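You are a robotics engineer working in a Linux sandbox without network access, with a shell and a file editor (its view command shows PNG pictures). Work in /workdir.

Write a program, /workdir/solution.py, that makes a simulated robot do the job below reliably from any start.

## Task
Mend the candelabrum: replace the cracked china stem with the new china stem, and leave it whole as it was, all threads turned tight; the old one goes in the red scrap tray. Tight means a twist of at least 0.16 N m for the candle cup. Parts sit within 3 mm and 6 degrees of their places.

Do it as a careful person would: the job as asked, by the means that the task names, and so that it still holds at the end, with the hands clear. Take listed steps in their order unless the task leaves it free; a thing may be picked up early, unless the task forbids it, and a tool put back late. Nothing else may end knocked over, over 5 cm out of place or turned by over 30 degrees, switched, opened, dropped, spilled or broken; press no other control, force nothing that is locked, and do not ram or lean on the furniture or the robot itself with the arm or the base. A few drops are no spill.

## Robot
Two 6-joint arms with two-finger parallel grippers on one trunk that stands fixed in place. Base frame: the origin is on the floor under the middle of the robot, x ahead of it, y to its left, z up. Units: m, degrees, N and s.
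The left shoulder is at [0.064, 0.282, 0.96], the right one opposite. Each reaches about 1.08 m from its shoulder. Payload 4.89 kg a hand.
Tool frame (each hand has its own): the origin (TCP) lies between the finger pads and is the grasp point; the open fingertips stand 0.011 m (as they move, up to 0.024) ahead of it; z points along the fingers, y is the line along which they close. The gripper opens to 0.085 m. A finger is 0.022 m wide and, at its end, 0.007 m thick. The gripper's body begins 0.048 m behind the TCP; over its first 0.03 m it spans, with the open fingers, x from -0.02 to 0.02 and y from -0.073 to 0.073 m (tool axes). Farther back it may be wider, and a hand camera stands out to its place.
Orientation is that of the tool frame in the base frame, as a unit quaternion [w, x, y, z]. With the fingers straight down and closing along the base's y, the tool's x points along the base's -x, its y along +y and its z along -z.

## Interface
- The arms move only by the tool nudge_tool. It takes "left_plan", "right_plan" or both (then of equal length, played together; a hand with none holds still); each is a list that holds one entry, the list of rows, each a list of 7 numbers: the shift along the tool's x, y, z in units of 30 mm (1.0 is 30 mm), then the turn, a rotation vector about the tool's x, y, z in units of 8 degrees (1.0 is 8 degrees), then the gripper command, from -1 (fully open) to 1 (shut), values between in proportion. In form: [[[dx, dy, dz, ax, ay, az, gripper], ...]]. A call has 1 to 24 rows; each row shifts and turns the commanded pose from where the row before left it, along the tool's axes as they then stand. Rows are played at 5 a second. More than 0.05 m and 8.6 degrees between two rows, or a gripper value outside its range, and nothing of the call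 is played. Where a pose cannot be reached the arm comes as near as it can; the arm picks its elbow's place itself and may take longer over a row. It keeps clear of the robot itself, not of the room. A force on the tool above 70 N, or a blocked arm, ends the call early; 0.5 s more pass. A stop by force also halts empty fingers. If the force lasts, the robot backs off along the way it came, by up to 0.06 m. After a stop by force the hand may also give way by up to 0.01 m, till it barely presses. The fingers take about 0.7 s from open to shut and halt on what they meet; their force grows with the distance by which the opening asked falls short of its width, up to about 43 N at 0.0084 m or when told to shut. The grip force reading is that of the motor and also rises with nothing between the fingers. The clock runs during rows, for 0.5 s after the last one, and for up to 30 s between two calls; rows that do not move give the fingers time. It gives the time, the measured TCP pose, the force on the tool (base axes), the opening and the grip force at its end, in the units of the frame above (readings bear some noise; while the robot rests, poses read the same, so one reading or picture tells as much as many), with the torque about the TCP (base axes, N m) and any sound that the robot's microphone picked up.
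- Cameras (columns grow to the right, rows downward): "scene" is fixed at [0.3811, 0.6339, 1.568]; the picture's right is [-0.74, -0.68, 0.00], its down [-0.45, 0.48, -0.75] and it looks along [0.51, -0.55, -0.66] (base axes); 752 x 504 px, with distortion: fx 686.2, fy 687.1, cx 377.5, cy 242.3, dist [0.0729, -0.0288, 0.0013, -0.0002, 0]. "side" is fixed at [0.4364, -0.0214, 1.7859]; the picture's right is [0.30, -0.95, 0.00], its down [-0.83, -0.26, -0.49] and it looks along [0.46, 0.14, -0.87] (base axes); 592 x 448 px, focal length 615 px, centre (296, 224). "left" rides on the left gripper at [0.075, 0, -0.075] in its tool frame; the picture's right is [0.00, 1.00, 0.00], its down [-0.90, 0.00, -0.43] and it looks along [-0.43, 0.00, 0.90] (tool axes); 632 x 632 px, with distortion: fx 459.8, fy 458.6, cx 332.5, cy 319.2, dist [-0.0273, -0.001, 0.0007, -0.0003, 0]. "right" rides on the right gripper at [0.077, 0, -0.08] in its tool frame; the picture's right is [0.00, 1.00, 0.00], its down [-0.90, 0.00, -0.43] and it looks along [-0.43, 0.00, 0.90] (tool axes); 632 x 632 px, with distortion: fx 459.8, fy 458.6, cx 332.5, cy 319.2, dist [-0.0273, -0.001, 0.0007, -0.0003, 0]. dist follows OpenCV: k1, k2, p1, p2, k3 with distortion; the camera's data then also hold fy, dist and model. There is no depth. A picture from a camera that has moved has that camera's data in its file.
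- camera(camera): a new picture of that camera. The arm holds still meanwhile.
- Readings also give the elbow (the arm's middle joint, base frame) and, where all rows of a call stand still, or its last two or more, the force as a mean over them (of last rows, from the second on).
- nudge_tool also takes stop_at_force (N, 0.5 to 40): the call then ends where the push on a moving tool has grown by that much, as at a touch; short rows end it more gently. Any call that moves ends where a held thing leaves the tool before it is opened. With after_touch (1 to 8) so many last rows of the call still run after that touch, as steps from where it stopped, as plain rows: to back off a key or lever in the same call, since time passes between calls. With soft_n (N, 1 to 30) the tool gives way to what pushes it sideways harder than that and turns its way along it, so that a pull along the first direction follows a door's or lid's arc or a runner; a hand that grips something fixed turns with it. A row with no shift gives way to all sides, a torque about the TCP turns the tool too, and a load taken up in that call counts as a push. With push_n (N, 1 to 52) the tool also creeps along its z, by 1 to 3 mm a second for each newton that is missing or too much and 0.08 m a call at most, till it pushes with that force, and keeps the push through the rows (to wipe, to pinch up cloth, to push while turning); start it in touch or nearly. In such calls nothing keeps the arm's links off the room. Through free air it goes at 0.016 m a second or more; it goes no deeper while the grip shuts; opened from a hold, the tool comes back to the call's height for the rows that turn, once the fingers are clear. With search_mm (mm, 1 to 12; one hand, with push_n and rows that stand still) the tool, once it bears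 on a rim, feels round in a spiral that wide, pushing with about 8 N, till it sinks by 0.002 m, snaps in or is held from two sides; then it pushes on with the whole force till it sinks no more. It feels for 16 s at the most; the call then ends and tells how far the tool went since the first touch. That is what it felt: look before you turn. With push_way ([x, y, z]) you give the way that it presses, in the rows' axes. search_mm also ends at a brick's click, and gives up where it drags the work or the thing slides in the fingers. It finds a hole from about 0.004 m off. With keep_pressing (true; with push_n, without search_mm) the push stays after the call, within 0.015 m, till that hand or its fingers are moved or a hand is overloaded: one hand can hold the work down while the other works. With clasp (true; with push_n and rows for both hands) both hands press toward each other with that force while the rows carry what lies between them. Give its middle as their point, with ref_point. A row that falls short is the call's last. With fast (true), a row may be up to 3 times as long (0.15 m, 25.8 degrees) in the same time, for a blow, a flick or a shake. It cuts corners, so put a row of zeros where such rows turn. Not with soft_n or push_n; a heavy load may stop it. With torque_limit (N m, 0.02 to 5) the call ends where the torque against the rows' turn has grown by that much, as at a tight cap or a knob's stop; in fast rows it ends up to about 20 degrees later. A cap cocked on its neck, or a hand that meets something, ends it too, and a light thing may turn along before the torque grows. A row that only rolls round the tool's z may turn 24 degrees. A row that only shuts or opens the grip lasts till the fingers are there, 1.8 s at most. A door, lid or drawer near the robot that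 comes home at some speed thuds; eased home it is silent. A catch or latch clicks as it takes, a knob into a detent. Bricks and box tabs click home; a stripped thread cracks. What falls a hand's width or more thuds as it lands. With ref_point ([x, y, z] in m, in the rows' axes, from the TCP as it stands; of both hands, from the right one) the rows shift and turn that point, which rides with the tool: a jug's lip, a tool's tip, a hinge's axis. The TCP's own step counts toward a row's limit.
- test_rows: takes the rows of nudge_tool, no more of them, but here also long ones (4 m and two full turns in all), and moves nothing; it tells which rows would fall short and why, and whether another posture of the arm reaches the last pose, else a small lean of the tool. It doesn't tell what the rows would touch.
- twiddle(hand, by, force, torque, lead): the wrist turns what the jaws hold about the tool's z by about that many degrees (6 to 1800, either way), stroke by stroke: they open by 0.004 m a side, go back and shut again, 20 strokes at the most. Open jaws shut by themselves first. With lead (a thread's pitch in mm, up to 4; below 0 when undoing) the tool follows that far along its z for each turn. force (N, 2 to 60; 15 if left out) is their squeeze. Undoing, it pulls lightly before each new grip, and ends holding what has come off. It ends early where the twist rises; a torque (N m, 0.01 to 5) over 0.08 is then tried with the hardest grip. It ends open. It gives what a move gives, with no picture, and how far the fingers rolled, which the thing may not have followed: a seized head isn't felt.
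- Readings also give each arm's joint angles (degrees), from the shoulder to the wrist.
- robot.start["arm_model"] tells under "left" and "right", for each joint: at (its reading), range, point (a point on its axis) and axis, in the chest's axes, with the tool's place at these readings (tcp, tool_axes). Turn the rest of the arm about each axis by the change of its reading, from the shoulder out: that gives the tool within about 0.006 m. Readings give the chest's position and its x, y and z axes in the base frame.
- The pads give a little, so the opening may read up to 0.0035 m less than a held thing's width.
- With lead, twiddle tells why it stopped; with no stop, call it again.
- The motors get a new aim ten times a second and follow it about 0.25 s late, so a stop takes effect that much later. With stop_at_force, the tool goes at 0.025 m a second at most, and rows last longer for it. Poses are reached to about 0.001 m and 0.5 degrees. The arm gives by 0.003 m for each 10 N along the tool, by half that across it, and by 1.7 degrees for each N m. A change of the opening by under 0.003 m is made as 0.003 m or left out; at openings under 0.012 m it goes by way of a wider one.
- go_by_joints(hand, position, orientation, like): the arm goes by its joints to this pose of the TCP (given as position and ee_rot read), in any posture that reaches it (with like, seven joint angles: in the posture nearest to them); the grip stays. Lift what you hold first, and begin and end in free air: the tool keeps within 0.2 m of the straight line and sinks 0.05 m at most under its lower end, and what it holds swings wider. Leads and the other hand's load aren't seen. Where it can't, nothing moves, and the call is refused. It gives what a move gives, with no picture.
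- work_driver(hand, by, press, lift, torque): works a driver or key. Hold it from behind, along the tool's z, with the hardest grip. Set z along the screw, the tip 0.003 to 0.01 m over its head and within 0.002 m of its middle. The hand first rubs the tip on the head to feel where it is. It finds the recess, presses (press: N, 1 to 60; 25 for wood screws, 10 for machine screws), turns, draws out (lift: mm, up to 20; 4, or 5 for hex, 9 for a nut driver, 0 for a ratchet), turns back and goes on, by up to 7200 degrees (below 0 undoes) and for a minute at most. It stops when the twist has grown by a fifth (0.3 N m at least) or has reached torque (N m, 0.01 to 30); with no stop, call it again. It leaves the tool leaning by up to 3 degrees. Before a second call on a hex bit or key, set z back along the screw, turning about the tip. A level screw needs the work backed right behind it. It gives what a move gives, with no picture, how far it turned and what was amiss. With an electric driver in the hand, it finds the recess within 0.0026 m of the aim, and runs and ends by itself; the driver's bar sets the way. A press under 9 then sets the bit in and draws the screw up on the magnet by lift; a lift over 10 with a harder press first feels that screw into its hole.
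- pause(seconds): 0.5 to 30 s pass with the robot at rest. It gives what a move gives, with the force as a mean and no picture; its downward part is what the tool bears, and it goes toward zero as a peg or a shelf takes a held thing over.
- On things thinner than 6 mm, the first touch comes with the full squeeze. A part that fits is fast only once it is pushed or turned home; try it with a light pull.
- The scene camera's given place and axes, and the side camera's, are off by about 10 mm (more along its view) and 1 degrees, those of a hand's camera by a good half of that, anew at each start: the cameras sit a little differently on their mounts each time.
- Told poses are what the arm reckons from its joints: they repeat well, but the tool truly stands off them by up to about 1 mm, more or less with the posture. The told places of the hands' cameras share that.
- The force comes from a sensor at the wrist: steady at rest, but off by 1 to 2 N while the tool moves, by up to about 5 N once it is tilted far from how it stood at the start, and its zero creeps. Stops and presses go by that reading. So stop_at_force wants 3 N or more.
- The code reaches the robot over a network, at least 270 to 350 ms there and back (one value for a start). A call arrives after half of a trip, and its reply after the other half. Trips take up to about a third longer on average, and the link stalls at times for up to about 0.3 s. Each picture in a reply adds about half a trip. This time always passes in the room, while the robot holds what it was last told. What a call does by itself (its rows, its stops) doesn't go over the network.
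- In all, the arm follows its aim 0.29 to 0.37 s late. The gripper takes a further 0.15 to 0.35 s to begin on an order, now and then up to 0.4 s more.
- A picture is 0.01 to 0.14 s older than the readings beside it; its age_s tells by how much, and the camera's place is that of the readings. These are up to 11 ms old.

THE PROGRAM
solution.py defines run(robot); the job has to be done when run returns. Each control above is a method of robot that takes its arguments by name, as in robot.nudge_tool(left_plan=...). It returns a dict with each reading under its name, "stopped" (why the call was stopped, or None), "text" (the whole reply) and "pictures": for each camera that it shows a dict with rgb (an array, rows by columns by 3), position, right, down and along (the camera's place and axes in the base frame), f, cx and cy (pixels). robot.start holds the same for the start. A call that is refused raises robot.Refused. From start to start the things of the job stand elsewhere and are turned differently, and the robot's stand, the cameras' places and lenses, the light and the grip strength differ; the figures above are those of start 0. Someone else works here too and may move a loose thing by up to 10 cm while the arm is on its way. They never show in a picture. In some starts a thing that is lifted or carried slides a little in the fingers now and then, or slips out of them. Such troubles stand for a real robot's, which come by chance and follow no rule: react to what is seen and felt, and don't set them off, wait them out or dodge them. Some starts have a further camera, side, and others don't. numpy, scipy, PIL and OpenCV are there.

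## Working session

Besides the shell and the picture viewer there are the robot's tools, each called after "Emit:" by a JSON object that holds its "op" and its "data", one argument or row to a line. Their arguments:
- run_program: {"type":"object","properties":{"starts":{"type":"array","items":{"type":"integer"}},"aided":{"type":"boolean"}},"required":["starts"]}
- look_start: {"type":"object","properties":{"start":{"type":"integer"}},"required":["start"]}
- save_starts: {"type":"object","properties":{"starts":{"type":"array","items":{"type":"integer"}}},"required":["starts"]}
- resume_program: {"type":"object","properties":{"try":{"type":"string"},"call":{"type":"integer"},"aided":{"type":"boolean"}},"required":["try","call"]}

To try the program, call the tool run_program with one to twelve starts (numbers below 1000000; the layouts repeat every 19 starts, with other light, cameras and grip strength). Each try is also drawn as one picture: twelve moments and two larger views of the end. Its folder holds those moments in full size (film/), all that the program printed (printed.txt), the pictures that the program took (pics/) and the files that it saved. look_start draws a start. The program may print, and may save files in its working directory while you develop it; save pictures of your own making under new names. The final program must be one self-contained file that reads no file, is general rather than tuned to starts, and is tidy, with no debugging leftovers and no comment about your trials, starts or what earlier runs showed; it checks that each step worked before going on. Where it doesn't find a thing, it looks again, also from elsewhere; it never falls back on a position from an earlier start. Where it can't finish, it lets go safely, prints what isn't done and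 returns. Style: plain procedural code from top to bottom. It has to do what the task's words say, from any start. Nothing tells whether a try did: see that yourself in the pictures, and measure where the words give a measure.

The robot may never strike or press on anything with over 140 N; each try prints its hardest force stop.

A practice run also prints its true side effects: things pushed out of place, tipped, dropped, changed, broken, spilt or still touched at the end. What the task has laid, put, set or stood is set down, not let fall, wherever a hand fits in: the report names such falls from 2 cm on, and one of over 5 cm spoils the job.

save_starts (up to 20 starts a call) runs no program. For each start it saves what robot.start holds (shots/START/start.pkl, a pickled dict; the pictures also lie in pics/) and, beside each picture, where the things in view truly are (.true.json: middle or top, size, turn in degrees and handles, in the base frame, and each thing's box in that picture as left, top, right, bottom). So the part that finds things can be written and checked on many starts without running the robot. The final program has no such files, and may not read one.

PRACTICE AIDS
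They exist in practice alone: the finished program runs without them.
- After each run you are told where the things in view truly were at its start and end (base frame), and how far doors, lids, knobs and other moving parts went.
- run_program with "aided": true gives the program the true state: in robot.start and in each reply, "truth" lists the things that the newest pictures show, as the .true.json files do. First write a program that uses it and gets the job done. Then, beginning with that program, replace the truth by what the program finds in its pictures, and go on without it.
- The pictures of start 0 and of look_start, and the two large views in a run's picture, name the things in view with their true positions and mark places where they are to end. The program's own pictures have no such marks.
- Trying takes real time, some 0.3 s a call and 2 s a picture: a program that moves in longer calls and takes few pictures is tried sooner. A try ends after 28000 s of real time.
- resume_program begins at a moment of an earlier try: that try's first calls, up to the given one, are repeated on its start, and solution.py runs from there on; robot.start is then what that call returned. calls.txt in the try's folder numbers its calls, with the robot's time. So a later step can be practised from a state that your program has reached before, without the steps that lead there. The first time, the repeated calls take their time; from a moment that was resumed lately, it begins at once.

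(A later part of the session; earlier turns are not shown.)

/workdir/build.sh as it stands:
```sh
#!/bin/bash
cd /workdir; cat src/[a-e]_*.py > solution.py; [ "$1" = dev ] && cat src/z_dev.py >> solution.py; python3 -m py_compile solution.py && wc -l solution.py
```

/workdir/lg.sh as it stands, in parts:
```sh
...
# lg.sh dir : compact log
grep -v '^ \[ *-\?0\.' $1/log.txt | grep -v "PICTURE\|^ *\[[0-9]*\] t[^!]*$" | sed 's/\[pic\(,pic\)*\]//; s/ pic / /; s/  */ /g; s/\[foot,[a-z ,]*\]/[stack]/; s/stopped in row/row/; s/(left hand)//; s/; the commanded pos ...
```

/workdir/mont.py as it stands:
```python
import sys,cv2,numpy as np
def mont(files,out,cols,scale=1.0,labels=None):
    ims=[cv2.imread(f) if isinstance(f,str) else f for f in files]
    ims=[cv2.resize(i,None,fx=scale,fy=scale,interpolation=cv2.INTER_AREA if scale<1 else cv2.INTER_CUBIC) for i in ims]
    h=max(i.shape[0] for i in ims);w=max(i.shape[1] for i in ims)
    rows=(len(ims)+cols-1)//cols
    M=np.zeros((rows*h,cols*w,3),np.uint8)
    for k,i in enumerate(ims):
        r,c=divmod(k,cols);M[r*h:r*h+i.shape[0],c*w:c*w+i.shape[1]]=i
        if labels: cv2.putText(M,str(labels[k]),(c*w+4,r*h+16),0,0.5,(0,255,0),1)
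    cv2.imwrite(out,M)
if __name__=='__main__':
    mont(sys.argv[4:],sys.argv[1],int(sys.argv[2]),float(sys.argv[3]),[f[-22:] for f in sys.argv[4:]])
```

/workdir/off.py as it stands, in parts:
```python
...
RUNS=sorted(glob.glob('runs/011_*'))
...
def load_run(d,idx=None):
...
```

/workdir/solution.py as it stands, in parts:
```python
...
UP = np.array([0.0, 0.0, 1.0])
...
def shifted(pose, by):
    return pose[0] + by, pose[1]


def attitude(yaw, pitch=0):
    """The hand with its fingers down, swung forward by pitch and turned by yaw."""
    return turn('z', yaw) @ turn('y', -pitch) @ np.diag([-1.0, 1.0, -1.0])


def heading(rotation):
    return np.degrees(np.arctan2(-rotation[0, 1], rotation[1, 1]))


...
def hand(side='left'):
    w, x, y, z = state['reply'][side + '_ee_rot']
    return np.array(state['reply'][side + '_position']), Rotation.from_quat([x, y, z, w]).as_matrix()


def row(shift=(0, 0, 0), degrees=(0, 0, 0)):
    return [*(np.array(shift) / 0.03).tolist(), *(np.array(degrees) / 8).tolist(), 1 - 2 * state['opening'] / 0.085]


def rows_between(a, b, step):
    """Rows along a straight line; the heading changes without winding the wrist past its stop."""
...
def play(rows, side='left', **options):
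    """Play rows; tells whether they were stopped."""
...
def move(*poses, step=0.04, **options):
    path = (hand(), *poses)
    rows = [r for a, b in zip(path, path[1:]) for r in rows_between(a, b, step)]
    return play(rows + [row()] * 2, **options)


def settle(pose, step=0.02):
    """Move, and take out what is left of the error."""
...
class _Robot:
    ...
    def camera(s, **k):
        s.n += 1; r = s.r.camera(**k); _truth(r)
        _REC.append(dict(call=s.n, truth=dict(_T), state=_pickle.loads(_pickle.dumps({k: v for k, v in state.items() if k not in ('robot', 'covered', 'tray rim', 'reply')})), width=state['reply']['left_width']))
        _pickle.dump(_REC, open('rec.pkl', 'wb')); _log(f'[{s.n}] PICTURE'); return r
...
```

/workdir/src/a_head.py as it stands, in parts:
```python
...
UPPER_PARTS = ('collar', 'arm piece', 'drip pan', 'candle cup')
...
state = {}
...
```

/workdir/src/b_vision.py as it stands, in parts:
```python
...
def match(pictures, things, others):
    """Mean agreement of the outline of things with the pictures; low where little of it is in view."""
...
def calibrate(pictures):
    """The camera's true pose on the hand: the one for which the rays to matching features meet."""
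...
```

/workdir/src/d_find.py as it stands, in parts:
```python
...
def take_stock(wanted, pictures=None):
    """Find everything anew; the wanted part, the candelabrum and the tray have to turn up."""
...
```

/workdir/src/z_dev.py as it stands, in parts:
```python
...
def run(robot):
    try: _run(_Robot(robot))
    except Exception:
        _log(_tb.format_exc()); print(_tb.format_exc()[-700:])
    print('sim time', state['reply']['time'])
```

```bash
cd /workdir && python3 - <<'E'
from off import *
d=RUNS[0]
P=load_run(d,range(7))[:7]; P=[dict(p,fine=p['fine'],coarse=p['coarse']) for p in P]
state.clear(); state.update(held=None,things={},stack=['foot','old stem',*UPPER_PARTS],mount=None)
import resource; print('rss', resource.getrusage(resource.RUSAGE_SELF).ru_maxrss/1e3)
calibrate(P); print('rss', resource.getrusage(resource.RUSAGE_SELF).ru_maxrss/1e3); take_stock('new stem',P[:7]); print(d, list(state['things']))
print('rss', resource.getrusage(resource.RUSAGE_SELF).ru_maxrss/1e3)
E
sed -i "s/    print('sim time', state\['reply'\]\['time'\])/    import resource, os; print('sim', state['reply']['time'], 'cpu', round(_time.process_time()), 'MB', resource.getrusage(resource.RUSAGE_SELF).ru_maxrss \/\/ 1000, os.cpu_count())/" src/z_dev.py; tail -2 src/z_dev.py; ./build.sh dev
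```

```text
rss 219.956
rss 285.796
runs/011_start0 ['foot', 'old stem', 'collar', 'arm piece', 'drip pan', 'candle cup', 'new stem']
rss 329.884
        _log(_tb.format_exc()); print(_tb.format_exc()[-700:])
    import resource, os; print('sim', state['reply']['time'], 'cpu', round(_time.process_time()), 'MB', resource.getrusage(resource.RUSAGE_SELF).ru_maxrss // 1000, os.cpu_count())
1333 solution.py
```

Emit:
{"op": "run_program", "data": {
  "starts": [31,19,21,26,27,28,29,33,35,37],
  "aided": true
}}

```text
start 31: the program ran to its end; ended at 943 s after 458 calls; force stops 0; side effects: none; picture: runs/015_start31/film.png
truly, at the start (base frame, m): marble foot middle [0.877, 0.117, 0.859], turned -101.0 degrees; new china stem middle [0.763, 0.114, 0.809], turned -52.0 degrees; brass collar middle [0.877, 0.117, 0.891], turned -101.0 degrees; brass arm piece middle [0.877, 0.117, 0.927], turned -101.0 degrees; drip pan middle [0.877, 0.117, 0.93], turned -101.0 degrees; candle cup middle [0.877, 0.117, 0.958], turned -101.0 degrees; cracked china stem middle [0.877, 0.117, 0.843], turned -101.0 degrees; red scrap tray top [0.831, -0.108, 0.773], turned 62.0 degrees
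truly, at the end (base frame, m): marble foot middle [0.876, 0.117, 0.859], turned -102.0 degrees; new china stem middle [0.876, 0.117, 0.843], turned -44.0 degrees; brass collar middle [0.876, 0.116, 0.891], turned -102.0 degrees; brass arm piece middle [0.876, 0.117, 0.927], turned -101.0 degrees; drip pan middle [0.875, 0.117, 0.93], turned -101.0 degrees; candle cup middle [0.876, 0.117, 0.958], turned 144.0 degrees; cracked china stem middle [0.832, -0.11, 0.813], turned -114.0 degrees; red scrap tray top [0.831, -0.108, 0.773], turned 62.0 degrees
truly, parts that move: ticket press lever turns from 0 (shut) to 45 (open) degrees: -0 at the start, -0 to -0 on the way, -0 at the end; price dial turns from -100 (shut) to 100 (open) degrees: -100 at the start, -100 to -100 on the way, -100 at the end; jewelry bath switch turns from 0 (shut) to 50 (open) degrees: -0 at the start, -0 to -0 on the way, -0 at the end
The candelabrum is mended and the cracked stem is in the tray.
sim 942.6 cpu 39 MB 341 2

start 19: the program ran to its end; ended at 816 s after 403 calls; force stops 0; side effects: none; picture: runs/015_start19/film.png
truly, at the start (base frame, m): marble foot middle [0.857, 0.266, 0.859], turned -122.0 degrees; new china stem middle [0.844, 0.109, 0.809], turned -76.0 degrees; brass collar middle [0.857, 0.266, 0.891], turned -122.0 degrees; brass arm piece middle [0.857, 0.266, 0.927], turned -122.0 degrees; drip pan middle [0.857, 0.266, 0.93], turned -122.0 degrees; candle cup middle [0.857, 0.266, 0.958], turned -122.0 degrees; cracked china stem middle [0.857, 0.266, 0.843], turned -122.0 degrees; red scrap tray top [0.885, -0.074, 0.773], turned 142.0 degrees
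truly, at the end (base frame, m): marble foot middle [0.858, 0.266, 0.859], turned -121.0 degrees; new china stem middle [0.858, 0.266, 0.843], turned -69.0 degrees; brass collar middle [0.858, 0.266, 0.891], turned -112.0 degrees; brass arm piece middle [0.859, 0.266, 0.927], turned -122.0 degrees; drip pan middle [0.858, 0.266, 0.93], turned -173.0 degrees; candle cup middle [0.858, 0.266, 0.958], turned -149.0 degrees; cracked china stem middle [0.888, -0.075, 0.813], turned -141.0 degrees; red scrap tray top [0.885, -0.074, 0.773], turned 141.0 degrees
truly, parts that move: jewelry bath switch turns from 0 (shut) to 50 (open) degrees: -0 at the start, -0 to -0 on the way, -0 at the end; price dial turns from -100 (shut) to 100 (open) degrees: -100 at the start, -100 to -100 on the way, -100 at the end
The drip pan slipped out of the fingers.
The candelabrum is mended and the cracked stem is in the tray.
sim 815.5 cpu 31 MB 341 2

start 21: the program ran to its end; ended at 1041 s after 492 calls; force stops 0; side effects: none; picture: runs/015_start21/film.png
truly, at the start (base frame, m): marble foot middle [0.762, 0.204, 0.859], turned -94.0 degrees; new china stem middle [0.712, -0.111, 0.809], turned -105.0 degrees; brass collar middle [0.762, 0.204, 0.891], turned -94.0 degrees; brass arm piece middle [0.762, 0.204, 0.927], turned -94.0 degrees; drip pan middle [0.762, 0.204, 0.93], turned -94.0 degrees; candle cup middle [0.762, 0.204, 0.958], turned -94.0 degrees; cracked china stem middle [0.762, 0.204, 0.843], turned -94.0 degrees; red scrap tray top [0.788, -0.217, 0.773], turned -90.0 degrees
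truly, at the end (base frame, m): marble foot middle [0.762, 0.205, 0.859], turned -93.0 degrees; new china stem middle [0.763, 0.205, 0.843], turned -84.0 degrees; brass collar middle [0.763, 0.205, 0.891], turned -94.0 degrees; brass arm piece middle [0.763, 0.205, 0.927], turned -94.0 degrees; drip pan middle [0.763, 0.205, 0.93], turned -109.0 degrees; candle cup middle [0.762, 0.205, 0.958], turned -151.0 degrees; cracked china stem middle [0.79, -0.218, 0.813], turned -107.0 degrees; red scrap tray top [0.789, -0.217, 0.773], turned -90.0 degrees
truly, parts that move: ticket press lever turns from 0 (shut) to 45 (open) degrees: -0 at the start, -0 to -0 on the way, -0 at the end; jewelry bath switch turns from 0 (shut) to 50 (open) degrees: -0 at the start, -0 to -0 on the way, -0 at the end; price dial turns from -100 (shut) to 100 (open) degrees: -100 at the start, -100 to -100 on the way, -100 at the end
The candelabrum is mended and the cracked stem is in the tray.
sim 1040.8 cpu 41 MB 341 2

start 26: the program ran to its end; ended at 923 s after 422 calls; force stops 0; side effects: none; picture: runs/015_start26/film.png
truly, at the start (base frame, m): marble foot middle [0.798, 0.254, 0.859], turned -130.0 degrees; new china stem middle [0.754, -0.002, 0.809], turned -96.0 degrees; brass collar middle [0.798, 0.254, 0.891], turned -130.0 degrees; brass arm piece middle [0.798, 0.254, 0.927], turned -130.0 degrees; drip pan middle [0.798, 0.254, 0.93], turned -130.0 degrees; candle cup middle [0.798, 0.254, 0.958], turned -130.0 degrees; cracked china stem middle [0.798, 0.254, 0.843], turned -130.0 degrees; red scrap tray top [0.847, -0.109, 0.773], turned -89.0 degrees
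truly, at the end (base frame, m): marble foot middle [0.798, 0.254, 0.859], turned -131.0 degrees; new china stem middle [0.799, 0.254, 0.843], turned -78.0 degrees; brass collar middle [0.799, 0.254, 0.891], turned 168.0 degrees; brass arm piece middle [0.798, 0.253, 0.927], turned -131.0 degrees; drip pan middle [0.799, 0.253, 0.93], turned -131.0 degrees; candle cup middle [0.798, 0.254, 0.958], turned -157.0 degrees; cracked china stem middle [0.848, -0.11, 0.813], turned -141.0 degrees; red scrap tray top [0.847, -0.109, 0.773], turned -89.0 degrees
truly, parts that move: ticket press lever turns from 0 (shut) to 45 (open) degrees: -0 at the start, -0 to -0 on the way, -0 at the end; jewelry bath switch turns from 0 (shut) to 50 (open) degrees: -0 at the start, -0 to -0 on the way, -0 at the end
The drip pan slipped out of the fingers.
The candelabrum is mended and the cracked stem is in the tray.
sim 923.2 cpu 34 MB 341 2

start 27: the program ran to its end; ended at 748 s after 340 calls; force stops 0; side effects: none; picture: runs/015_start27/film.png
truly, at the start (base frame, m): marble foot middle [0.814, 0.259, 0.859], turned -128.0 degrees; new china stem middle [0.747, 0.056, 0.809], turned -30.0 degrees; brass collar middle [0.814, 0.259, 0.891], turned -128.0 degrees; brass arm piece middle [0.814, 0.259, 0.927], turned -128.0 degrees; drip pan middle [0.814, 0.259, 0.93], turned -128.0 degrees; candle cup middle [0.814, 0.259, 0.958], turned -128.0 degrees; cracked china stem middle [0.814, 0.259, 0.843], turned -128.0 degrees; red scrap tray top [0.886, -0.141, 0.773], turned -91.0 degrees
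truly, at the end (base frame, m): marble foot middle [0.812, 0.26, 0.859], turned -129.0 degrees; new china stem middle [0.812, 0.261, 0.843], turned -16.0 degrees; brass collar middle [0.813, 0.26, 0.891], turned -129.0 degrees; brass arm piece middle [0.813, 0.261, 0.927], turned -129.0 degrees; drip pan middle [0.813, 0.261, 0.93], turned -129.0 degrees; candle cup middle [0.812, 0.26, 0.958], turned 99.0 degrees; cracked china stem middle [0.887, -0.139, 0.813], turned -148.0 degrees; red scrap tray top [0.885, -0.14, 0.773], turned -91.0 degrees
truly, parts that move: price dial turns from -100 (shut) to 100 (open) degrees: -100 at the start, -100 to -100 on the way, -100 at the end; jewelry bath switch turns from 0 (shut) to 50 (open) degrees: -0 at the start, -0 to -0 on the way, -0 at the end
The candelabrum is mended and the cracked stem is in the tray.
sim 748.2 cpu 25 MB 341 2

start 28: the program ran to its end; ended at 852 s after 393 calls; force stops 0; side effects: none; picture: runs/015_start28/film.png
truly, at the start (base frame, m): marble foot middle [0.698, 0.261, 0.859], turned -80.0 degrees; new china stem middle [0.612, 0.012, 0.809], turned -11.0 degrees; brass collar middle [0.698, 0.261, 0.891], turned -80.0 degrees; brass arm piece middle [0.698, 0.261, 0.927], turned -80.0 degrees; drip pan middle [0.698, 0.261, 0.93], turned -80.0 degrees; candle cup middle [0.698, 0.261, 0.958], turned -80.0 degrees; cracked china stem middle [0.698, 0.261, 0.843], turned -80.0 degrees; red scrap tray top [0.75, -0.085, 0.773], turned -90.0 degrees; blue felt board middle [0.725, 0.25, 0.773], turned -90.0 degrees
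truly, at the end (base frame, m): marble foot middle [0.697, 0.26, 0.859], turned -81.0 degrees; new china stem middle [0.696, 0.261, 0.843], turned 8.0 degrees; brass collar middle [0.697, 0.26, 0.891], turned -80.0 degrees; brass arm piece middle [0.696, 0.26, 0.927], turned -81.0 degrees; drip pan middle [0.696, 0.26, 0.93], turned -81.0 degrees; candle cup middle [0.697, 0.26, 0.958], turned 160.0 degrees; cracked china stem middle [0.75, -0.086, 0.813], turned -103.0 degrees; red scrap tray top [0.75, -0.085, 0.773], turned -90.0 degrees; blue felt board middle [0.725, 0.25, 0.773], turned -90.0 degrees
truly, parts that move: ticket press lever turns from 0 (shut) to 45 (open) degrees: -0 at the start, -0 to -0 on the way, -0 at the end; jewelry bath switch turns from 0 (shut) to 50 (open) degrees: -0 at the start, -0 to -0 on the way, -0 at the end; price dial turns from -100 (shut) to 100 (open) degrees: -100 at the start, -100 to -100 on the way, -100 at the end
The candelabrum is mended and the cracked stem is in the tray.
sim 851.5 cpu 31 MB 341 2

start 29: the program ran to its end; ended at 707 s after 349 calls; force stops 0; side effects: none; picture: runs/015_start29/film.png
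truly, at the start (base frame, m): marble foot middle [0.873, 0.296, 0.859], turned -131.0 degrees; new china stem middle [0.909, 0.096, 0.809], turned -108.0 degrees; brass collar middle [0.873, 0.296, 0.891], turned -131.0 degrees; brass arm piece middle [0.873, 0.296, 0.927], turned -131.0 degrees; drip pan middle [0.873, 0.296, 0.93], turned -131.0 degrees; candle cup middle [0.873, 0.296, 0.958], turned -131.0 degrees; cracked china stem middle [0.873, 0.296, 0.843], turned -131.0 degrees; red scrap tray top [0.9, -0.135, 0.773], turned -90.0 degrees
truly, at the end (base frame, m): marble foot middle [0.873, 0.297, 0.859], turned -131.0 degrees; new china stem middle [0.873, 0.296, 0.843], turned -96.0 degrees; brass collar middle [0.873, 0.297, 0.891], turned -131.0 degrees; brass arm piece middle [0.873, 0.297, 0.927], turned -131.0 degrees; drip pan middle [0.873, 0.297, 0.93], turned -131.0 degrees; candle cup middle [0.873, 0.297, 0.958], turned 110.0 degrees; cracked china stem middle [0.901, -0.136, 0.813], turned -155.0 degrees; red scrap tray top [0.9, -0.135, 0.773], turned -90.0 degrees
truly, parts that move: ticket press lever turns from 0 (shut) to 45 (open) degrees: -0 at the start, -0 to -0 on the way, -0 at the end; jewelry bath switch turns from 0 (shut) to 50 (open) degrees: -0 at the start, -0 to -0 on the way, -0 at the end; price dial turns from -100 (shut) to 100 (open) degrees: -100 at the start, -100 to -100 on the way, -100 at the end
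The candelabrum is mended and the cracked stem is in the tray.
sim 707.0 cpu 26 MB 341 2

start 33: the program ran to its end; ended at 781 s after 378 calls; force stops 0; side effects: none; picture: runs/015_start33/film.png
truly, at the start (base frame, m): marble foot middle [0.822, 0.121, 0.859], turned -71.0 degrees; new china stem middle [0.894, -0.055, 0.809], turned 1.0 degrees; brass collar middle [0.822, 0.121, 0.891], turned -71.0 degrees; brass arm piece middle [0.822, 0.121, 0.927], turned -71.0 degrees; drip pan middle [0.822, 0.121, 0.93], turned -71.0 degrees; candle cup middle [0.822, 0.121, 0.958], turned -71.0 degrees; cracked china stem middle [0.822, 0.121, 0.843], turned -71.0 degrees; red scrap tray top [0.886, -0.191, 0.773], turned -90.0 degrees
truly, at the end (base frame, m): marble foot middle [0.823, 0.121, 0.859], turned -71.0 degrees; new china stem middle [0.823, 0.121, 0.843], turned 3.0 degrees; brass collar middle [0.824, 0.121, 0.891], turned -68.0 degrees; brass arm piece middle [0.823, 0.121, 0.927], turned -71.0 degrees; drip pan middle [0.824, 0.121, 0.93], turned -71.0 degrees; candle cup middle [0.823, 0.121, 0.958], turned -104.0 degrees; cracked china stem middle [0.888, -0.194, 0.813], turned -86.0 degrees; red scrap tray top [0.887, -0.191, 0.773], turned -90.0 degrees
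truly, parts that move: jewelry bath switch turns from 0 (shut) to 50 (open) degrees: -0 at the start, -0 to -0 on the way, -0 at the end; price dial turns from -100 (shut) to 100 (open) degrees: -100 at the start, -100 to -100 on the way, -100 at the end
The candelabrum is mended and the cracked stem is in the tray.
sim 781.2 cpu 27 MB 341 2

start 35: the program ran to its end; ended at 825 s after 408 calls; force stops 0; side effects: none; picture: runs/015_start35/film.png
truly, at the start (base frame, m): marble foot middle [0.751, 0.208, 0.859], turned -39.0 degrees; new china stem middle [0.787, -0.002, 0.809], turned 92.0 degrees; brass collar middle [0.751, 0.208, 0.891], turned -39.0 degrees; brass arm piece middle [0.751, 0.208, 0.927], turned -39.0 degrees; drip pan middle [0.751, 0.208, 0.93], turned -39.0 degrees; candle cup middle [0.751, 0.208, 0.958], turned -39.0 degrees; cracked china stem middle [0.751, 0.208, 0.843], turned -39.0 degrees; red scrap tray top [0.714, -0.158, 0.773], turned -17.0 degrees
truly, at the end (base frame, m): marble foot middle [0.751, 0.209, 0.859], turned -39.0 degrees; new china stem middle [0.75, 0.209, 0.843], turned 98.0 degrees; brass collar middle [0.751, 0.209, 0.891], turned -40.0 degrees; brass arm piece middle [0.751, 0.209, 0.927], turned -40.0 degrees; drip pan middle [0.751, 0.209, 0.93], turned -40.0 degrees; candle cup middle [0.751, 0.209, 0.958], turned -150.0 degrees; cracked china stem middle [0.716, -0.159, 0.813], turned -64.0 degrees; red scrap tray top [0.714, -0.158, 0.773], turned -18.0 degrees
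truly, parts that move: jewelry bath switch turns from 0 (shut) to 50 (open) degrees: -0 at the start, -0 to -0 on the way, -0 at the end; price dial turns from -100 (shut) to 100 (open) degrees: -100 at the start, -100 to -100 on the way, -100 at the end; bulb test key slides from 0 (shut) to 4 (open) mm: -0 at the start, -0 to -0 on the way, -0 at the end
The candelabrum is mended and the cracked stem is in the tray.
sim 824.8 cpu 33 MB 341 2

start 37: the program ran to its end; ended at 717 s after 354 calls; force stops 0; side effects: none; picture: runs/015_start37/film.png
truly, at the start (base frame, m): marble foot middle [0.856, 0.254, 0.859], turned -113.0 degrees; new china stem middle [0.838, 0.064, 0.809], turned -37.0 degrees; brass collar middle [0.856, 0.254, 0.891], turned -113.0 degrees; brass arm piece middle [0.856, 0.254, 0.927], turned -113.0 degrees; drip pan middle [0.856, 0.254, 0.93], turned -113.0 degrees; candle cup middle [0.856, 0.254, 0.958], turned -113.0 degrees; cracked china stem middle [0.856, 0.254, 0.843], turned -113.0 degrees; red scrap tray top [0.849, -0.171, 0.773], turned -89.0 degrees
truly, at the end (base frame, m): marble foot middle [0.857, 0.254, 0.859], turned -113.0 degrees; new china stem middle [0.857, 0.255, 0.843], turned -25.0 degrees; brass collar middle [0.857, 0.254, 0.891], turned -113.0 degrees; brass arm piece middle [0.857, 0.254, 0.927], turned -114.0 degrees; drip pan middle [0.857, 0.253, 0.93], turned -113.0 degrees; candle cup middle [0.857, 0.254, 0.958], turned 131.0 degrees; cracked china stem middle [0.851, -0.172, 0.813], turned -140.0 degrees; red scrap tray top [0.849, -0.171, 0.773], turned -89.0 degrees
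truly, parts that move: ticket press lever turns from 0 (shut) to 45 (open) degrees: -0 at the start, -0 to -0 on the way, -0 at the end; price dial turns from -100 (shut) to 100 (open) degrees: -100 at the start, -100 to -100 on the way, -100 at the end; jewelry bath switch turns from 0 (shut) to 50 (open) degrees: -0 at the start, -0 to -0 on the way, -0 at the end; bulb test key slides from 0 (shut) to 4 (open) mm: -0 at the start, -0 to -0 on the way, -0 at the end
The candelabrum is mended and the cracked stem is in the tray.
sim 716.9 cpu 25 MB 341 2
```

```bash
cd /workdir && cat > an.py <<'E'
"""an.py dirs: anomalies in logs"""
import sys,re
for d in sys.argv[1:]:
    L=open(d+'/log.txt').read().split('\n'); print('==',d); step=''; last=None; call=''; out=[]
    lo=[]; tw=[]
    for l in L:
        s=l.strip()
        m=re.match(r'\[(\d+)\]',s)
        if m: call=m.group(1)
        if s.startswith('> try_to'): step=s[9:]; last=None
        m=re.match(r'< (see_held pic|hold [a-z ]*) = True ([-\d.]+) \[([^\]]*)\] yaw (\S+) tilt (\S+)',s)
        note=None
        if m:
            v=[float(x) for x in m.group(3).split()]+[float(m.group(5))]
            if last and m.group(1).startswith('see') and (max(abs(a-b) for a,b in zip(v[:3],last))>1.5 or abs(v[3]-last[3])>2): note=f'slide {last} -> {v} sc {m.group(2)}'
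            elif float(m.group(2))<0.55: note='low '+s[:90]
            last=v
        elif re.search(r'= False',s) and not s.startswith(('< is_seated','< has_slid')) or s.startswith('< has_slid') and 'True' in s or s.startswith(('> take_stock','< find_loose')) and step: note=s[:150]
        elif 'left the tool' in s or 'Traceback' in s or '!!' in s and 'as much as was asked' not in s and 'torque grew' not in s: note=s[:190]
        elif s.startswith('< lower') and abs(float(s.split('=')[-1]))>0.002: note=s[:90]
        elif s.startswith('< refit') and float(re.search(r'= \w+ ([-\d.]+)',s).group(1))<0.56: note='low '+s[:130]
        if note: print(' ',call,step+':',re.sub(r'\[pic(,pic)*\]|true err| +(?= )','',note).replace('foot,old stem,','F,').replace('foot,new stem,','F,'))
    tw=[float(re.search(r'Mz(\S+)',l).group(1)) for l in L[-90:] if ' 1r ' in l and 'w0.03' in l]
    print('  twist',sorted(tw)[-3:])
E
python3 an.py runs/015_*
```

```text
== runs/015_start19
  185 fit_on new stem: < lower [858.7 266.4 877.2] yaw -10.9 tilt 140.1 = 0.0059
  188 fit_on new stem: < lower [858.7 266.5 877.2] yaw -10.9 tilt 139.3 = 0.007
  191 fit_on new stem: < lower [858.6 266.5 877.3] yaw -10.9 tilt 138.8 = 0.0061
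  193 fit_on new stem: slide [49.5, -0.0, 55.6, 138.8] -> [50.3, 0.1, 56.0, 135.3] sc 0.74
  194 fit_on new stem: < lower [854.3 266.7 878.1] yaw -10.9 tilt 135.3 = 0.0081
  196 fit_on new stem: slide [50.3, 0.1, 56.0, 135.3] -> [51.5, 0.3, 54.2, 135.6] sc 0.77
  264 fit_on drip pan: [264] t545.8 20r [797.6 419.8 920.4] y-14.9 p0.3 F[-0.1, -0.3, -0.3] Mz-0.02 w0.0 !! stopped in row 5 (left hand): the held thing left the tool; the commanded pose is now the measured one
  266 fit_on drip pan: > take_stock drip pan
  275 fit_on drip pan: < find_loose drip pan  = True [785.5 403.8 768.6] yaw -0.0 tilt 0.0  [ 0.5 -0.2 -0.4] yaw 128.0 tilt 0 0.90
  twist [0.33, 0.36, 0.4]
== runs/015_start21
  182 fit_on new stem: slide [48.3, 1.0, 55.6, 140.1] -> [48.3, 1.0, 53.8, 140.2] sc 0.76
  192 fit_on new stem: < lower [766.4 203.3 875.2] yaw -17.0 tilt 141.2 = 0.0579
  195 fit_on new stem: < lower [765.5 203.4 875.5] yaw -17.0 tilt 140.3 = 0.0342
  198 fit_on new stem: < lower [765.8 203.4 875.4] yaw -17.0 tilt 140.6 = 0.0205
  201 fit_on new stem: < lower [765.6 203.4 875.5] yaw -17.0 tilt 140.3 = 0.0216
  210 fit_on new stem: < lower [765. 203. 875.2] yaw -17.1 tilt 141.1 = 0.0769
  213 fit_on new stem: < lower [764.5 203.1 875.4] yaw -17.1 tilt 140.8 = 0.071
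  217 fit_on new stem: < lower [764.3 203.1 875.4] yaw -17.1 tilt 140.7 = 0.0054
  221 fit_on new stem: < lower [763.8 203.2 875.6] yaw -17.1 tilt 140.3 = 0.0037
  237 fit_on new stem: < lower [765.3 202.9 875.3] yaw -17.1 tilt 141.2 = 0.0729
  240 fit_on new stem: < lower [764.5 203. 875.5] yaw -17.1 tilt 140.4 = 0.0362
  243 fit_on new stem: < lower [763.8 203. 875.7] yaw -17.1 tilt 139.9 = 0.0387
  246 fit_on new stem: < lower [763.7 203.1 875.7] yaw -17.1 tilt 139.7 = 0.0163
  255 fit_on new stem: < put_on_rod = False
  330 fit_on arm piece: low < refit [F,collar]  0.006 = True 0.54 [762.4 204.8 769.4] yaw -0.0 tilt 0.0  [1.4 0.8 0.4] yaw -93.0 tilt
  337 fit_on arm piece: low < refit [F,collar]  0.006 = True 0.54 [762.2 204.8 769.5] yaw -0.0 tilt 0.0  [1.2 0.8 0.5] yaw -93.0 tilt
  342 fit_on arm piece: low < refit [F,collar]  0.006 = True 0.55 [762.2 204.7 769.5] yaw -0.0 tilt 0.0  [1.2 0.7 0.5] yaw -93.0 tilt
  386 fit_on drip pan: < lower [763.1 204.7 945.5] yaw 86.3 tilt 179.2 = 0.0051
  390 fit_on drip pan: < lower [763.1 204.7 945.5] yaw 86.3 tilt 179.2 = 0.0057
  393 fit_on drip pan: < lower [763.2 204.7 945.5] yaw 86.3 tilt 179.2 = 0.009
  twist [0.28, 0.32, 0.41]
== runs/015_start26
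  93 set_aside drip pan: [93] t217.2 12r [797.5 255.5 969.9] y49.4 p0.3 F[0.9, 0.6, -0.6] Mz-0.01 w0.0416 !! stopped in row 6 (left hand): the held thing left the tool; the commanded pose is now the measured one
  96 set_aside drip pan: > take_stock drip pan
  107 set_aside drip pan: < find_loose drip pan  = True [797.7 254.7 922.9] yaw -0.0 tilt 0.0  [-0.3 -0.3 -0.1] yaw -130.0 tilt 0 0.74
  136 set_aside arm piece: slide [-1.2, 0.5, 24.1, 179.2] -> [-1.0, 0.4, 30.9, 179.6] sc 0.77
  206 fit_on new stem: < lower [796.8 255. 877. ] yaw -12.6 tilt 139.4 = 0.1285
  209 fit_on new stem: < lower [797.1 255. 877. ] yaw -12.6 tilt 139.7 = 0.1288
  212 fit_on new stem: < lower [797.1 255. 877. ] yaw -12.6 tilt 139.6 = 0.1287
  228 fit_on collar: < hold collar = False
  230 fit_on collar: < take = False
  230 fit_on collar: > take_stock collar
  241 fit_on collar: < refit [collar]  0.012 = False 0.05 [859.3 445.3 769.1] yaw 0.1 tilt 0.0  [ 32.3 -68.7 0.1] yaw -127.0 tilt 0
  241 fit_on collar: < find_loose collar  = True [826.8 513.8 768.9] yaw -0.0 tilt 0.0  [-0.2 -0.2 -0.1] yaw -127.0 tilt 0 0.86
  twist [0.34, 0.41, 0.44]
== runs/015_start27
  188 fit_on new stem: < lower [811.4 260.3 877.4] yaw -12.0 tilt 139.8 = 0.0207
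  twist [0.36, 0.39, 0.4]
== runs/015_start28
  179 fit_on new stem: < lower [695. 261.5 878.7] yaw -14.0 tilt 140.4 = 0.0039
  216 fit_on arm piece: low < refit [F,collar]  0.006 = True 0.52 [696.7 261.4 769.2] yaw 0.6 tilt 0.0  [-1.3 -0.6 0.2] yaw -80.0 ti
  223 fit_on arm piece: low < refit [F,collar]  0.006 = True 0.52 [696.7 261.2 769.2] yaw 0.6 tilt 0.0  [-1.3 -0.8 0.2] yaw -80.0 ti
  278 fit_on drip pan: < put_on_rod = False
  twist [0.35, 0.38, 0.43]
== runs/015_start29
  171 fit_on new stem: slide [47.8, 0.1, 57.0, 139.7] -> [48.5, 0.2, 57.2, 137.6] sc 0.80
  180 fit_on new stem: < lower [869.8 296.8 877.9] yaw -8.6 tilt 137.4 = 0.0024
  twist [0.27, 0.35, 0.38]
== runs/015_start31
  153 scrap old stem: slide [48.2, -0.2, 57.5, 139.5] -> [50.8, -0.4, 56.6, 134.6] sc 0.78
  180 fit_on new stem: < lower [874.4 117.2 877.7] yaw -20.3 tilt 139.6 = 0.1284
  183 fit_on new stem: < lower [874.8 117.1 877.6] yaw -20.3 tilt 139.9 = 0.1285
  186 fit_on new stem: < lower [874.8 117.1 877.6] yaw -20.3 tilt 139.8 = 0.1282
  189 fit_on new stem: < lower [874.9 117.1 877.6] yaw -20.3 tilt 139.7 = 0.1287
  199 fit_on new stem: < lower [874.3 117.3 877.8] yaw -20.3 tilt 139.0 = 0.1281
  202 fit_on new stem: < lower [874.6 117.3 877.7] yaw -20.3 tilt 139.2 = 0.1283
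  205 fit_on new stem: < lower [874.6 117.2 877.7] yaw -20.3 tilt 139.2 = 0.1285
  208 fit_on new stem: < lower [874.7 117.2 877.7] yaw -20.3 tilt 139.2 = 0.0279
  210 fit_on new stem: slide [48.2, 1.0, 56.8, 139.2] -> [49.2, 1.2, 56.9, 135.9] sc 0.68
  224 fit_on new stem: < lower [869.8 119.2 878.6] yaw -20.3 tilt 134.7 = 0.1216
  227 fit_on new stem: < lower [869.8 119.3 878.6] yaw -20.3 tilt 134.7 = 0.1215
  230 fit_on new stem: < lower [869.8 119.3 878.6] yaw -20.3 tilt 134.7 = 0.1203
  233 fit_on new stem: < lower [869.8 119.2 878.6] yaw -20.3 tilt 134.7 = 0.1221
  243 fit_on new stem: < lower [869.4 119.4 878.6] yaw -20.3 tilt 134.8 = 0.1215
  246 fit_on new stem: < lower [869.4 119.4 878.6] yaw -20.3 tilt 134.7 = 0.1215
  249 fit_on new stem: < lower [869.4 119.4 878.6] yaw -20.3 tilt 134.7 = 0.1214
  252 fit_on new stem: < lower [869.5 119.4 878.6] yaw -20.3 tilt 134.7 = 0.1212
  261 fit_on new stem: < put_on_rod = False
  286 fit_on new stem: < lower [874.2 117.1 878.1] yaw -20.4 tilt 139.6 = 0.0249
  288 fit_on new stem: slide [48.0, 0.6, 57.6, 139.6] -> [49.6, 0.6, 57.7, 134.9] sc 0.67
  289 fit_on new stem: < lower [869.3 118.9 879.1] yaw -20.4 tilt 134.9 = 0.0226
  291 fit_on new stem: slide [49.6, 0.6, 57.7, 134.9] -> [50.8, 0.6, 56.1, 134.8] sc 0.69
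  292 fit_on new stem: < lower [871.1 118.1 878.7] yaw -20.4 tilt 134.8 = 0.0249
  295 fit_on new stem: < lower [872.3 117.8 878.5] yaw -20.4 tilt 134.8 = 0.0181
  306 fit_on new stem: < lower [873.5 117. 878.2] yaw -20.4 tilt 134.7 = 0.1288
  348 fit_on arm piece: low < refit [F,collar]  0.006 = True 0.55 [875.9 116. 769.2] yaw 0.3 tilt 0.0  [-0.1 0. 0.2] yaw -101.0 t
  twist [0.29, 0.36, 0.37]
== runs/015_start33
  182 fit_on new stem: < lower [822.8 121.6 876.9] yaw -21.4 tilt 139.7 = 0.0052
  186 fit_on new stem: < lower [823. 121.5 876.8] yaw -21.4 tilt 139.9 = 0.0049
  twist [0.32, 0.36, 0.4]
== runs/015_start35
  122 set_aside arm piece: slide [0.1, -0.6, 24.4, 179.6] -> [0.1, -0.6, 28.0, 180.0] sc 0.82
  183 fit_on new stem: slide [47.7, -0.2, 56.8, 140.3] -> [48.4, -0.0, 57.0, 138.0] sc 0.78
  186 fit_on new stem: < lower [749.3 208.7 877.7] yaw -17.1 tilt 138.0 = 0.0874
  189 fit_on new stem: < lower [748.6 208.9 877.9] yaw -17.1 tilt 136.7 = 0.089
  192 fit_on new stem: < lower [748.6 209. 877.8] yaw -17.1 tilt 136.6 = 0.0915
  195 fit_on new stem: < lower [748.5 209.1 877.9] yaw -17.1 tilt 136.5 = 0.0875
  204 fit_on new stem: < lower [749. 208.9 877.7] yaw -17.1 tilt 136.5 = 0.1007
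  207 fit_on new stem: < lower [749.1 208.9 877.7] yaw -17.1 tilt 136.5 = 0.0898
  210 fit_on new stem: < lower [749.3 208.9 877.7] yaw -17.1 tilt 136.6 = 0.0921
  213 fit_on new stem: < lower [749.7 208.6 877.6] yaw -17.1 tilt 136.6 = 0.0946
  224 fit_on new stem: < lower [749.6 208.6 877.6] yaw -17.1 tilt 136.6 = 0.0026
  290 fit_on drip pan: < lower [751.1 208.5 944.7] yaw -39.0 tilt 179.4 = 0.0095
  309 fit_on candle cup: slide [-0.0, -0.4, 35.8, 179.6] -> [0.8, -0.7, 47.0, 179.5] sc 0.74
  309 fit_on candle cup: < has_slid candle cup = True
  309 fit_on candle cup: < put_on_rod = False
  twist [0.28, 0.35, 0.38]
== runs/015_start37
  137 set_aside collar: low < hold collar = True 0.53 [ 0.3 -0. 24. ] yaw -0.4 tilt 179.9
  161 scrap old stem: slide [46.6, 0.5, 56.3, 139.9] -> [47.7, 0.7, 56.0, 137.6] sc 0.78
  205 fit_on collar: slide [-0.4, -0.1, 24.3, 179.4] -> [-0.3, -0.1, 28.4, 179.7] sc 0.81
  twist [0.29, 0.36, 0.36]
```

```bash
cd /workdir && sh() { awk -v a=$2 -v b=$3 '{ if (match($0,/\[[0-9]+\]/)) c=substr($0,RSTART+1,RLENGTH-2)+0; if (c>=a && c<=b) print }' runs/$1/log.txt | grep -v "PICTURE\|choose_\|has_slid" | sed 's/!! stopped in row/STOP/; s/(left hand).*//; s/^ *//; s/  */ /g; s/true err/e/; s/< see_held pic = True/seen/' | cut -c1-150; }; sh 015_start31 174 190; echo; sh 015_start21 184 203
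```

```text
[174] t379.3 15r [ 875. 117.4 1038.8] y-20.4 p39.7 F[0.8, 0.68, -1.39] Mz-0.06 w0.028 
seen 0.65 [47.6 1.1 57.3] yaw -18.0 tilt 139.6 e [-1.3 0.7 -0.7] yaw -48.0 tilt 0 
< refit [foot] [pic] 0.006 = True 0.83 [875.5 117.7 769.3] yaw 0.3 tilt 0.0 e [-0.5 0.7 0.3] yaw -100.0 tilt 0 
[176] t381.7 3r [ 875.1 117.2 1027.7] y-20.4 p40.5 F[0.79, 0.5, -1.27] Mz-0.05 w0.028 
[177] t383.3 3r [ 873.6 116.6 1027.4] y-20.0 p40.6 F[1.08, 0.89, -1.0] Mz-0.09 w0.028 
[178] t384.9 3r [ 874.4 117.8 1028.4] y-20.4 p40.5 F[0.93, 0.89, -1.17] Mz-0.1 w0.028 
[179] t389.1 16r [ 875.1 117.4 1014.3] y-20.5 p39.9 F[0.52, 1.0, -0.94] Mz-0.1 w0.028 
[180] t390.7 24r [ 874.9 117.1 1006.1] y-20.5 p39.9 F[0.7, 0.5, -0.7] Mz-0.05 w0.028 STOP 4 
< lower [874.4 117.2 877.7] yaw -20.3 tilt 139.6 = 0.1284 
[181] t392.3 3r [ 875.5 117.2 1008.9] y-20.5 p40.0 F[0.58, 0.63, -1.27] Mz-0.04 w0.028 
seen 0.70 [47.6 1.1 57.2] yaw -18.1 tilt 139.9 e [-1.4 0.6 -0.5] yaw -48.0 tilt 0 
[183] t394.6 24r [ 875.1 117.2 1006.1] y-20.4 p39.7 F[1.0, 0.7, -1.3] Mz-0.08 w0.028 STOP 3 
< lower [874.8 117.1 877.6] yaw -20.3 tilt 139.9 = 0.1285 
[184] t396.2 3r [ 875.3 117.3 1009. ] y-20.4 p39.9 F[0.64, 0.53, -1.29] Mz-0.07 w0.028 
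seen 0.69 [47.7 1. 57.1] yaw -18.1 tilt 139.8 e [-1.3 0.6 -0.3] yaw -48.0 tilt 0 
[186] t398.5 24r [ 875.5 117.2 1005.8] y-20.5 p39.9 F[0.2, 1.4, -1.5] Mz-0.12 w0.028 STOP 3 
< lower [874.8 117.1 877.6] yaw -20.3 tilt 139.8 = 0.1282 
[187] t400.1 3r [ 875.4 117. 1009.2] y-20.3 p40.0 F[0.97, 0.58, -1.42] Mz-0.06 w0.028 
seen 0.69 [47.8 1. 56.9] yaw -18.1 tilt 139.7 e [-1.2 0.7 -0.2] yaw -48.0 tilt 0 
[189] t402.4 24r [ 875.5 117.3 1006.3] y-20.5 p39.9 F[0.7, 0.7, 0.1] Mz-0.09 w0.028 STOP 3 
< lower [874.9 117.1 877.6] yaw -20.3 tilt 139.7 = 0.1287 
[190] t404.0 3r [ 875.6 117.3 1008.8] y-20.4 p39.9 F[0.85, 0.73, -1.44] Mz-0.06 w0.028 

seen 0.74 [48. 1.1 53.8] yaw -32.0 tilt 141.2 e [-1.1 1. 0.3] yaw -83.0 tilt 0 
< refit [foot] [pic] 0.006 = True 0.68 [760.5 205.4 769.2] yaw -0.0 tilt 0.0 e [-1.5 1.4 0.2] yaw -94.0 tilt 0 
[185] t407.6 3r [ 764.1 204.2 1025.1] y-17.1 p38.5 F[-0.32, -0.05, 0.06] Mz0.0 w0.0272 
[186] t410.4 15r [ 764.8 204.2 1019.6] y-17.1 p38.9 F[-0.3, -0.6, 2.1] Mz0.07 w0.0272 STOP 9 
[187] t412.6 6r [ 763.7 203.9 1035.3] y-17.1 p38.9 F[-0.81, -0.68, -0.85] Mz0.07 w0.0272 
[188] t414.6 5r [ 763.7 203.7 1035.8] y-17.1 p38.9 F[-0.91, -0.56, -0.92] Mz0.08 w0.0272 
seen 0.74 [48. 1.1 53.7] yaw -32.0 tilt 141.2 e [-1. 1. 0.8] yaw -83.0 tilt 1 
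< refit [foot] [pic] 0.006 = True 0.74 [762.8 204.8 769.3] yaw -0.0 tilt 0.0 e [0.8 0.8 0.3] yaw -94.0 tilt 0 
[190] t417.1 3r [ 766.8 203.4 1025.3] y-16.8 p38.7 F[-1.02, -0.46, -0.04] Mz0.1 w0.0272 
[191] t421.4 16r [ 766.5 204. 1012.6] y-17.3 p38.7 F[-0.01, -0.22, 0.13] Mz0.04 w0.0272 
[192] t426.0 24r [765.3 203.1 933.1] y-16.7 p39.2 F[-4.6, 0.0, -1.9] Mz0.12 w0.0272 STOP 19 
< lower [766.4 203.3 875.2] yaw -17.0 tilt 141.2 = 0.0579 
[193] t427.8 4r [766.2 202.4 937.3] y-16.7 p38.8 F[-2.71, 0.49, -2.34] Mz0.08 w0.0272 
seen 0.71 [48.5 1.1 53.7] yaw -31.8 tilt 140.3 e [-0.4 0.4 0.3] yaw -83.0 tilt 2 
[195] t431.3 14r [764.8 202.9 909.7] y-16.8 p39.3 F[-2.9, 0.2, -2.3] Mz-0.02 w0.0272 STOP 9 
< lower [765.5 203.4 875.5] yaw -17.0 tilt 140.3 = 0.0342 
[196] t433.1 4r [765.1 202.7 913.4] y-16.8 p39.2 F[-4.47, -0.61, -1.56] Mz0.09 w0.0272 
seen 0.70 [48.4 1. 53.7] yaw -31.9 tilt 140.6 e [-0.6 -0.2 0.6] yaw -83.0 tilt 1 
[198] t436.0 9r [764.9 202.8 895.9] y-17.3 p39.3 F[-4.3, -0.7, -2.2] Mz-0.02 w0.0272 STOP 6 
< lower [765.8 203.4 875.4] yaw -17.0 tilt 140.6 = 0.0205 
[199] t437.9 4r [765.8 203.7 899.1] y-17.3 p39.3 F[-3.68, -1.96, -2.3] Mz0.04 w0.0272 
seen 0.69 [48.5 1.1 53.7] yaw -31.8 tilt 140.3 e [-0.7 0.6 0. ] yaw -84.0 tilt 1 
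[201] t440.1 6r [765.7 203.4 897.1] y-17.3 p39.3 F[-3.1, -1.5, -1.7] Mz0.02 w0.0272 STOP 3 
< lower [765.6 203.4 875.5] yaw -17.0 tilt 140.3 = 0.0216 
[202] t442.0 4r [765.9 204. 900.4] y-17.3 p39.3 F[-3.47, -1.94, -2.1] Mz0.02 w0.0272 
seen 0.69 [48.5 1.1 53.7] yaw -31.7 tilt 140.2 e [-0.7 0.9 0.2] yaw -84.0 tilt 1 
```

```bash
cd /workdir && cat > x1.py <<'E'
def run(robot):
    state.update(robot=robot, reply=robot.start, opening=0, held='new stem')
    start = hand(); R = attitude(heading(start[1]), 40); Y = R[:, 1]; X = np.cross(Y, UP)
    p = start[0].copy()
    def F():
        return np.array(state['reply']['left_mean force'])
    def at(q):
        play(rows_between(hand(), (q, R), 0.002) + [row()] * 3); return hand()[0], F()
    def rel(q): return (np.array([X, Y, UP]) @ (q - start[0] + [0, 0, start[0][2] - 1.023]) * 1e3).round(1)
    _, f0 = at(p); print('f0', f0)
    for depth in (9, 14, 20, 26, 35, 50, 56, 62, 70, 80):
        p[2] = 0.949 + 0.074 - depth / 1000
        stop = move((p, R), step=0.001, stop_at_force=4)
        print('depth', depth, 'stopped' if stop else '', rel(hand()[0]))
        if stop:
            move(shifted(hand(), 0.002 * UP)); p[2] = hand()[0][2]
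        for axis, nm in ((Y, 'y'), (X, 'x')):
            ends = []; txt = ''
            for s in (1, -1):
                for k in range(1, 9):
                    q, f = at(p + s * k * 0.0008 * axis)
                    g = (f - f0) @ axis
                    txt += f' {(q - start[0]) @ axis * 1e3:.1f}:{g:.1f}'
                    if -s * g > (2.0 if nm == 'y' else 1.0): break
                ends.append(q @ axis); txt += ' |'
                at(p)
            p = p + axis * (np.mean(ends) - p @ axis); at(p)
            print('   ', nm, txt)
E
cat src/[a-e]_*.py x1.py > solution.py
```

```text
(no output)
```

Emit:
{"op": "resume_program", "data": {
  "try": "015_start31",
  "call": 179,
  "aided": true
}}

```text
start 31: the program ran to its end; ended at 668 s after 149 calls; force stops 0; side effects: cb stem is still touched; picture: runs/016_start31/film.png
truly, at the start (base frame, m): marble foot middle [0.877, 0.117, 0.859], turned -101.0 degrees; new china stem middle [0.763, 0.114, 0.809], turned -52.0 degrees; brass collar middle [0.877, 0.117, 0.891], turned -101.0 degrees; brass arm piece middle [0.877, 0.117, 0.927], turned -101.0 degrees; drip pan middle [0.877, 0.117, 0.93], turned -101.0 degrees; candle cup middle [0.877, 0.117, 0.958], turned -101.0 degrees; cracked china stem middle [0.877, 0.117, 0.843], turned -101.0 degrees; red scrap tray top [0.831, -0.108, 0.773], turned 62.0 degrees
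truly, at the end (base frame, m): marble foot middle [0.877, 0.117, 0.859], turned -101.0 degrees; new china stem middle [0.877, 0.118, 0.909], turned -46.0 degrees; brass collar middle [0.869, 0.321, 0.777], turned -101.0 degrees; brass arm piece middle [0.823, 0.445, 0.798], turned -180.0 degrees; drip pan middle [0.748, 0.327, 0.776], turned 180.0 degrees; candle cup middle [0.81, 0.326, 0.79], turned 35.0 degrees; cracked china stem middle [0.832, -0.11, 0.813], turned -114.0 degrees; red scrap tray top [0.831, -0.108, 0.773], turned 62.0 degrees; blue felt board middle [0.825, 0.1, 0.773], turned -90.0 degrees; candelabrum leaflet middle [1.03, -0.07, 0.905], turned -90.0 degrees; red scrap tray middle [0.831, -0.108, 0.782], turned 62.0 degrees; lot card middle [1.14, 0.02, 0.76], turned -90.0 degrees; ticket press lever middle [1.247, 0.11, 0.934], turned to -0.0 degrees (shut 0.0, open 45.0); price dial middle [1.256, 0.18, 0.842], turned to -100.0 degrees (shut -100.0, open 100.0); rubber stamp middle [1.16, 0.35, 0.797], turned -90.0 degrees; bulb tester middle [1.25, -0.04, 0.79], turned -90.0 degrees
truly, parts that move: ticket press lever turns from 0 (shut) to 45 (open) degrees: -0 at the start, -0 to -0 on the way, -0 at the end; price dial turns from -100 (shut) to 100 (open) degrees: -100 at the start, -100 to -100 on the way, -100 at the end; jewelry bath switch turns from 0 (shut) to 50 (open) degrees: -0 at the start, -0 to -0 on the way, -0 at the end
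f0 [ 0.19  0.6  -0.89]
depth 9  [-0.1  0.3 -9.2]
    y  0.5:-2.0 | -0.1:-0.8 -1.2:2.0 -1.9:3.6 |
    x  0.2:-2.1 | -0.4:-1.0 -1.2:0.8 -1.8:2.3 |
depth 14  [ -1.   -0.4 -14.1]
    y  -0.5:0.4 0.8:-0.9 0.9:-3.1 | -1.4:0.3 -1.4:3.0 |
    x  -0.2:0.3 0.6:-0.9 1.1:-2.2 | -1.2:1.0 -2.1:3.9 |
depth 20  [ -0.6   0.5 -19.4]
    y  0.2:-0.4 0.7:-1.6 1.7:-3.2 | -0.6:-0.1 -1.0:1.0 -2.2:3.9 |
    x  -0.1:-0.4 0.7:-2.6 | -0.7:0.6 -1.8:3.7 |
depth 26  [ -0.6   0.1 -25.7]
    y  -0.2:0.1 1.3:-1.5 1.3:-3.7 | -0.3:-0.1 -1.5:2.0 |
    x  0.1:-0.3 0.4:-1.9 | -0.8:0.6 -1.7:2.6 |
depth 35  [ -0.7   0.3 -34.7]
    y  0.4:-0.6 1.1:-2.5 | -0.4:-0.3 -0.9:2.2 |
    x  -0.2:0.8 0.4:-1.5 | -1.3:1.0 |
depth 50  [  0.1   0.1 -50. ]
    y  0.1:-0.3 1.6:-2.6 | -0.4:-0.0 -0.8:2.4 |
    x  -0.2:1.5 0.8:-2.0 | -0.9:1.0 |
depth 56  [ -0.5   0.5 -56.3]
    y  0.9:-1.0 0.9:-3.3 | -0.1:-0.3 -0.6:0.7 -1.1:3.1 |
    x  0.4:-1.7 | -0.4:1.5 |
depth 62  [  0.4   0.1 -61.6]
    y  0.2:-0.1 0.9:-1.2 1.7:-4.4 | 0.3:-0.5 -1.2:2.9 |
    x  0.5:-2.2 | -0.7:0.8 -1.1:3.0 |
depth 70  [  0.2   0.6 -70.1]
    y  0.3:-0.6 1.5:-3.4 | 0.3:0.0 -0.5:2.6 |
    x  0.2:-1.7 | -0.6:1.9 |
depth 80  [ -0.3   1.1 -79.1]
    y  1.1:-0.9 1.0:-3.1 | 0.9:-0.8 -0.1:2.3 |
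    x  0.4:-1.5 | -0.7:2.7 |
```

```bash
cd /workdir && cat > x1.py <<'E'
def run(robot):
    state.update(robot=robot, reply=robot.start, opening=0, held='new stem')
    start = hand(); R = attitude(heading(start[1]), 40); Y = R[:, 1]; X = np.cross(Y, UP)
    p = start[0].copy()
    def depth(): return round((1.023 - hand()[0][2]) * 1e3, 1)
    def rep(): r = state['reply']; return f"d{depth()} F{r['left_force']} M{r['left_torque']} {'STOP' if r['stopped'] else ''}"
    for off, tilt in (((0, 0), (0, 0)), ((1, 0), (0, 0)), ((-1.3, 0), (0, 0)), ((0, 1), (0, 0)), ((0, 0), (1, 0)), ((0, 0), (0, -1))):
        q = p + (off[0] * X + off[1] * Y) / 1000
        rot = Rotation.from_rotvec(np.radians(tilt[0]) * X + np.radians(tilt[1]) * Y).as_matrix()
        q = q - 0.065 * UP + rot @ (0.065 * UP)
        print('off', off, 'tilt', tilt)
        for step, opt in ((0.005, {}), (0.0015, {}), (0.004, {'soft_n': 1}), (0.004, {'soft_n': 2})):
            settle((q, rot @ R))
            try:
                move((q - 0.09 * UP, rot @ R), step=step, stop_at_force=7, **opt)
            except robot.Refused as e:
                print(e)
            print('  ', step, opt, rep(), ((hand()[0] - q) @ np.array([X, Y]).T * 1e3).round(1), np.degrees(Rotation.from_matrix(hand()[1] @ (rot @ R).T).as_rotvec()).round(1))
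            move((p, R), step=0.005)
    print({t['name']: t['tilt'] for t in robot.camera(camera='left')['truth'] if 'stem' in t['name']})
E
cat src/[a-e]_*.py x1.py > solution.py
```

```text
(no output)
```

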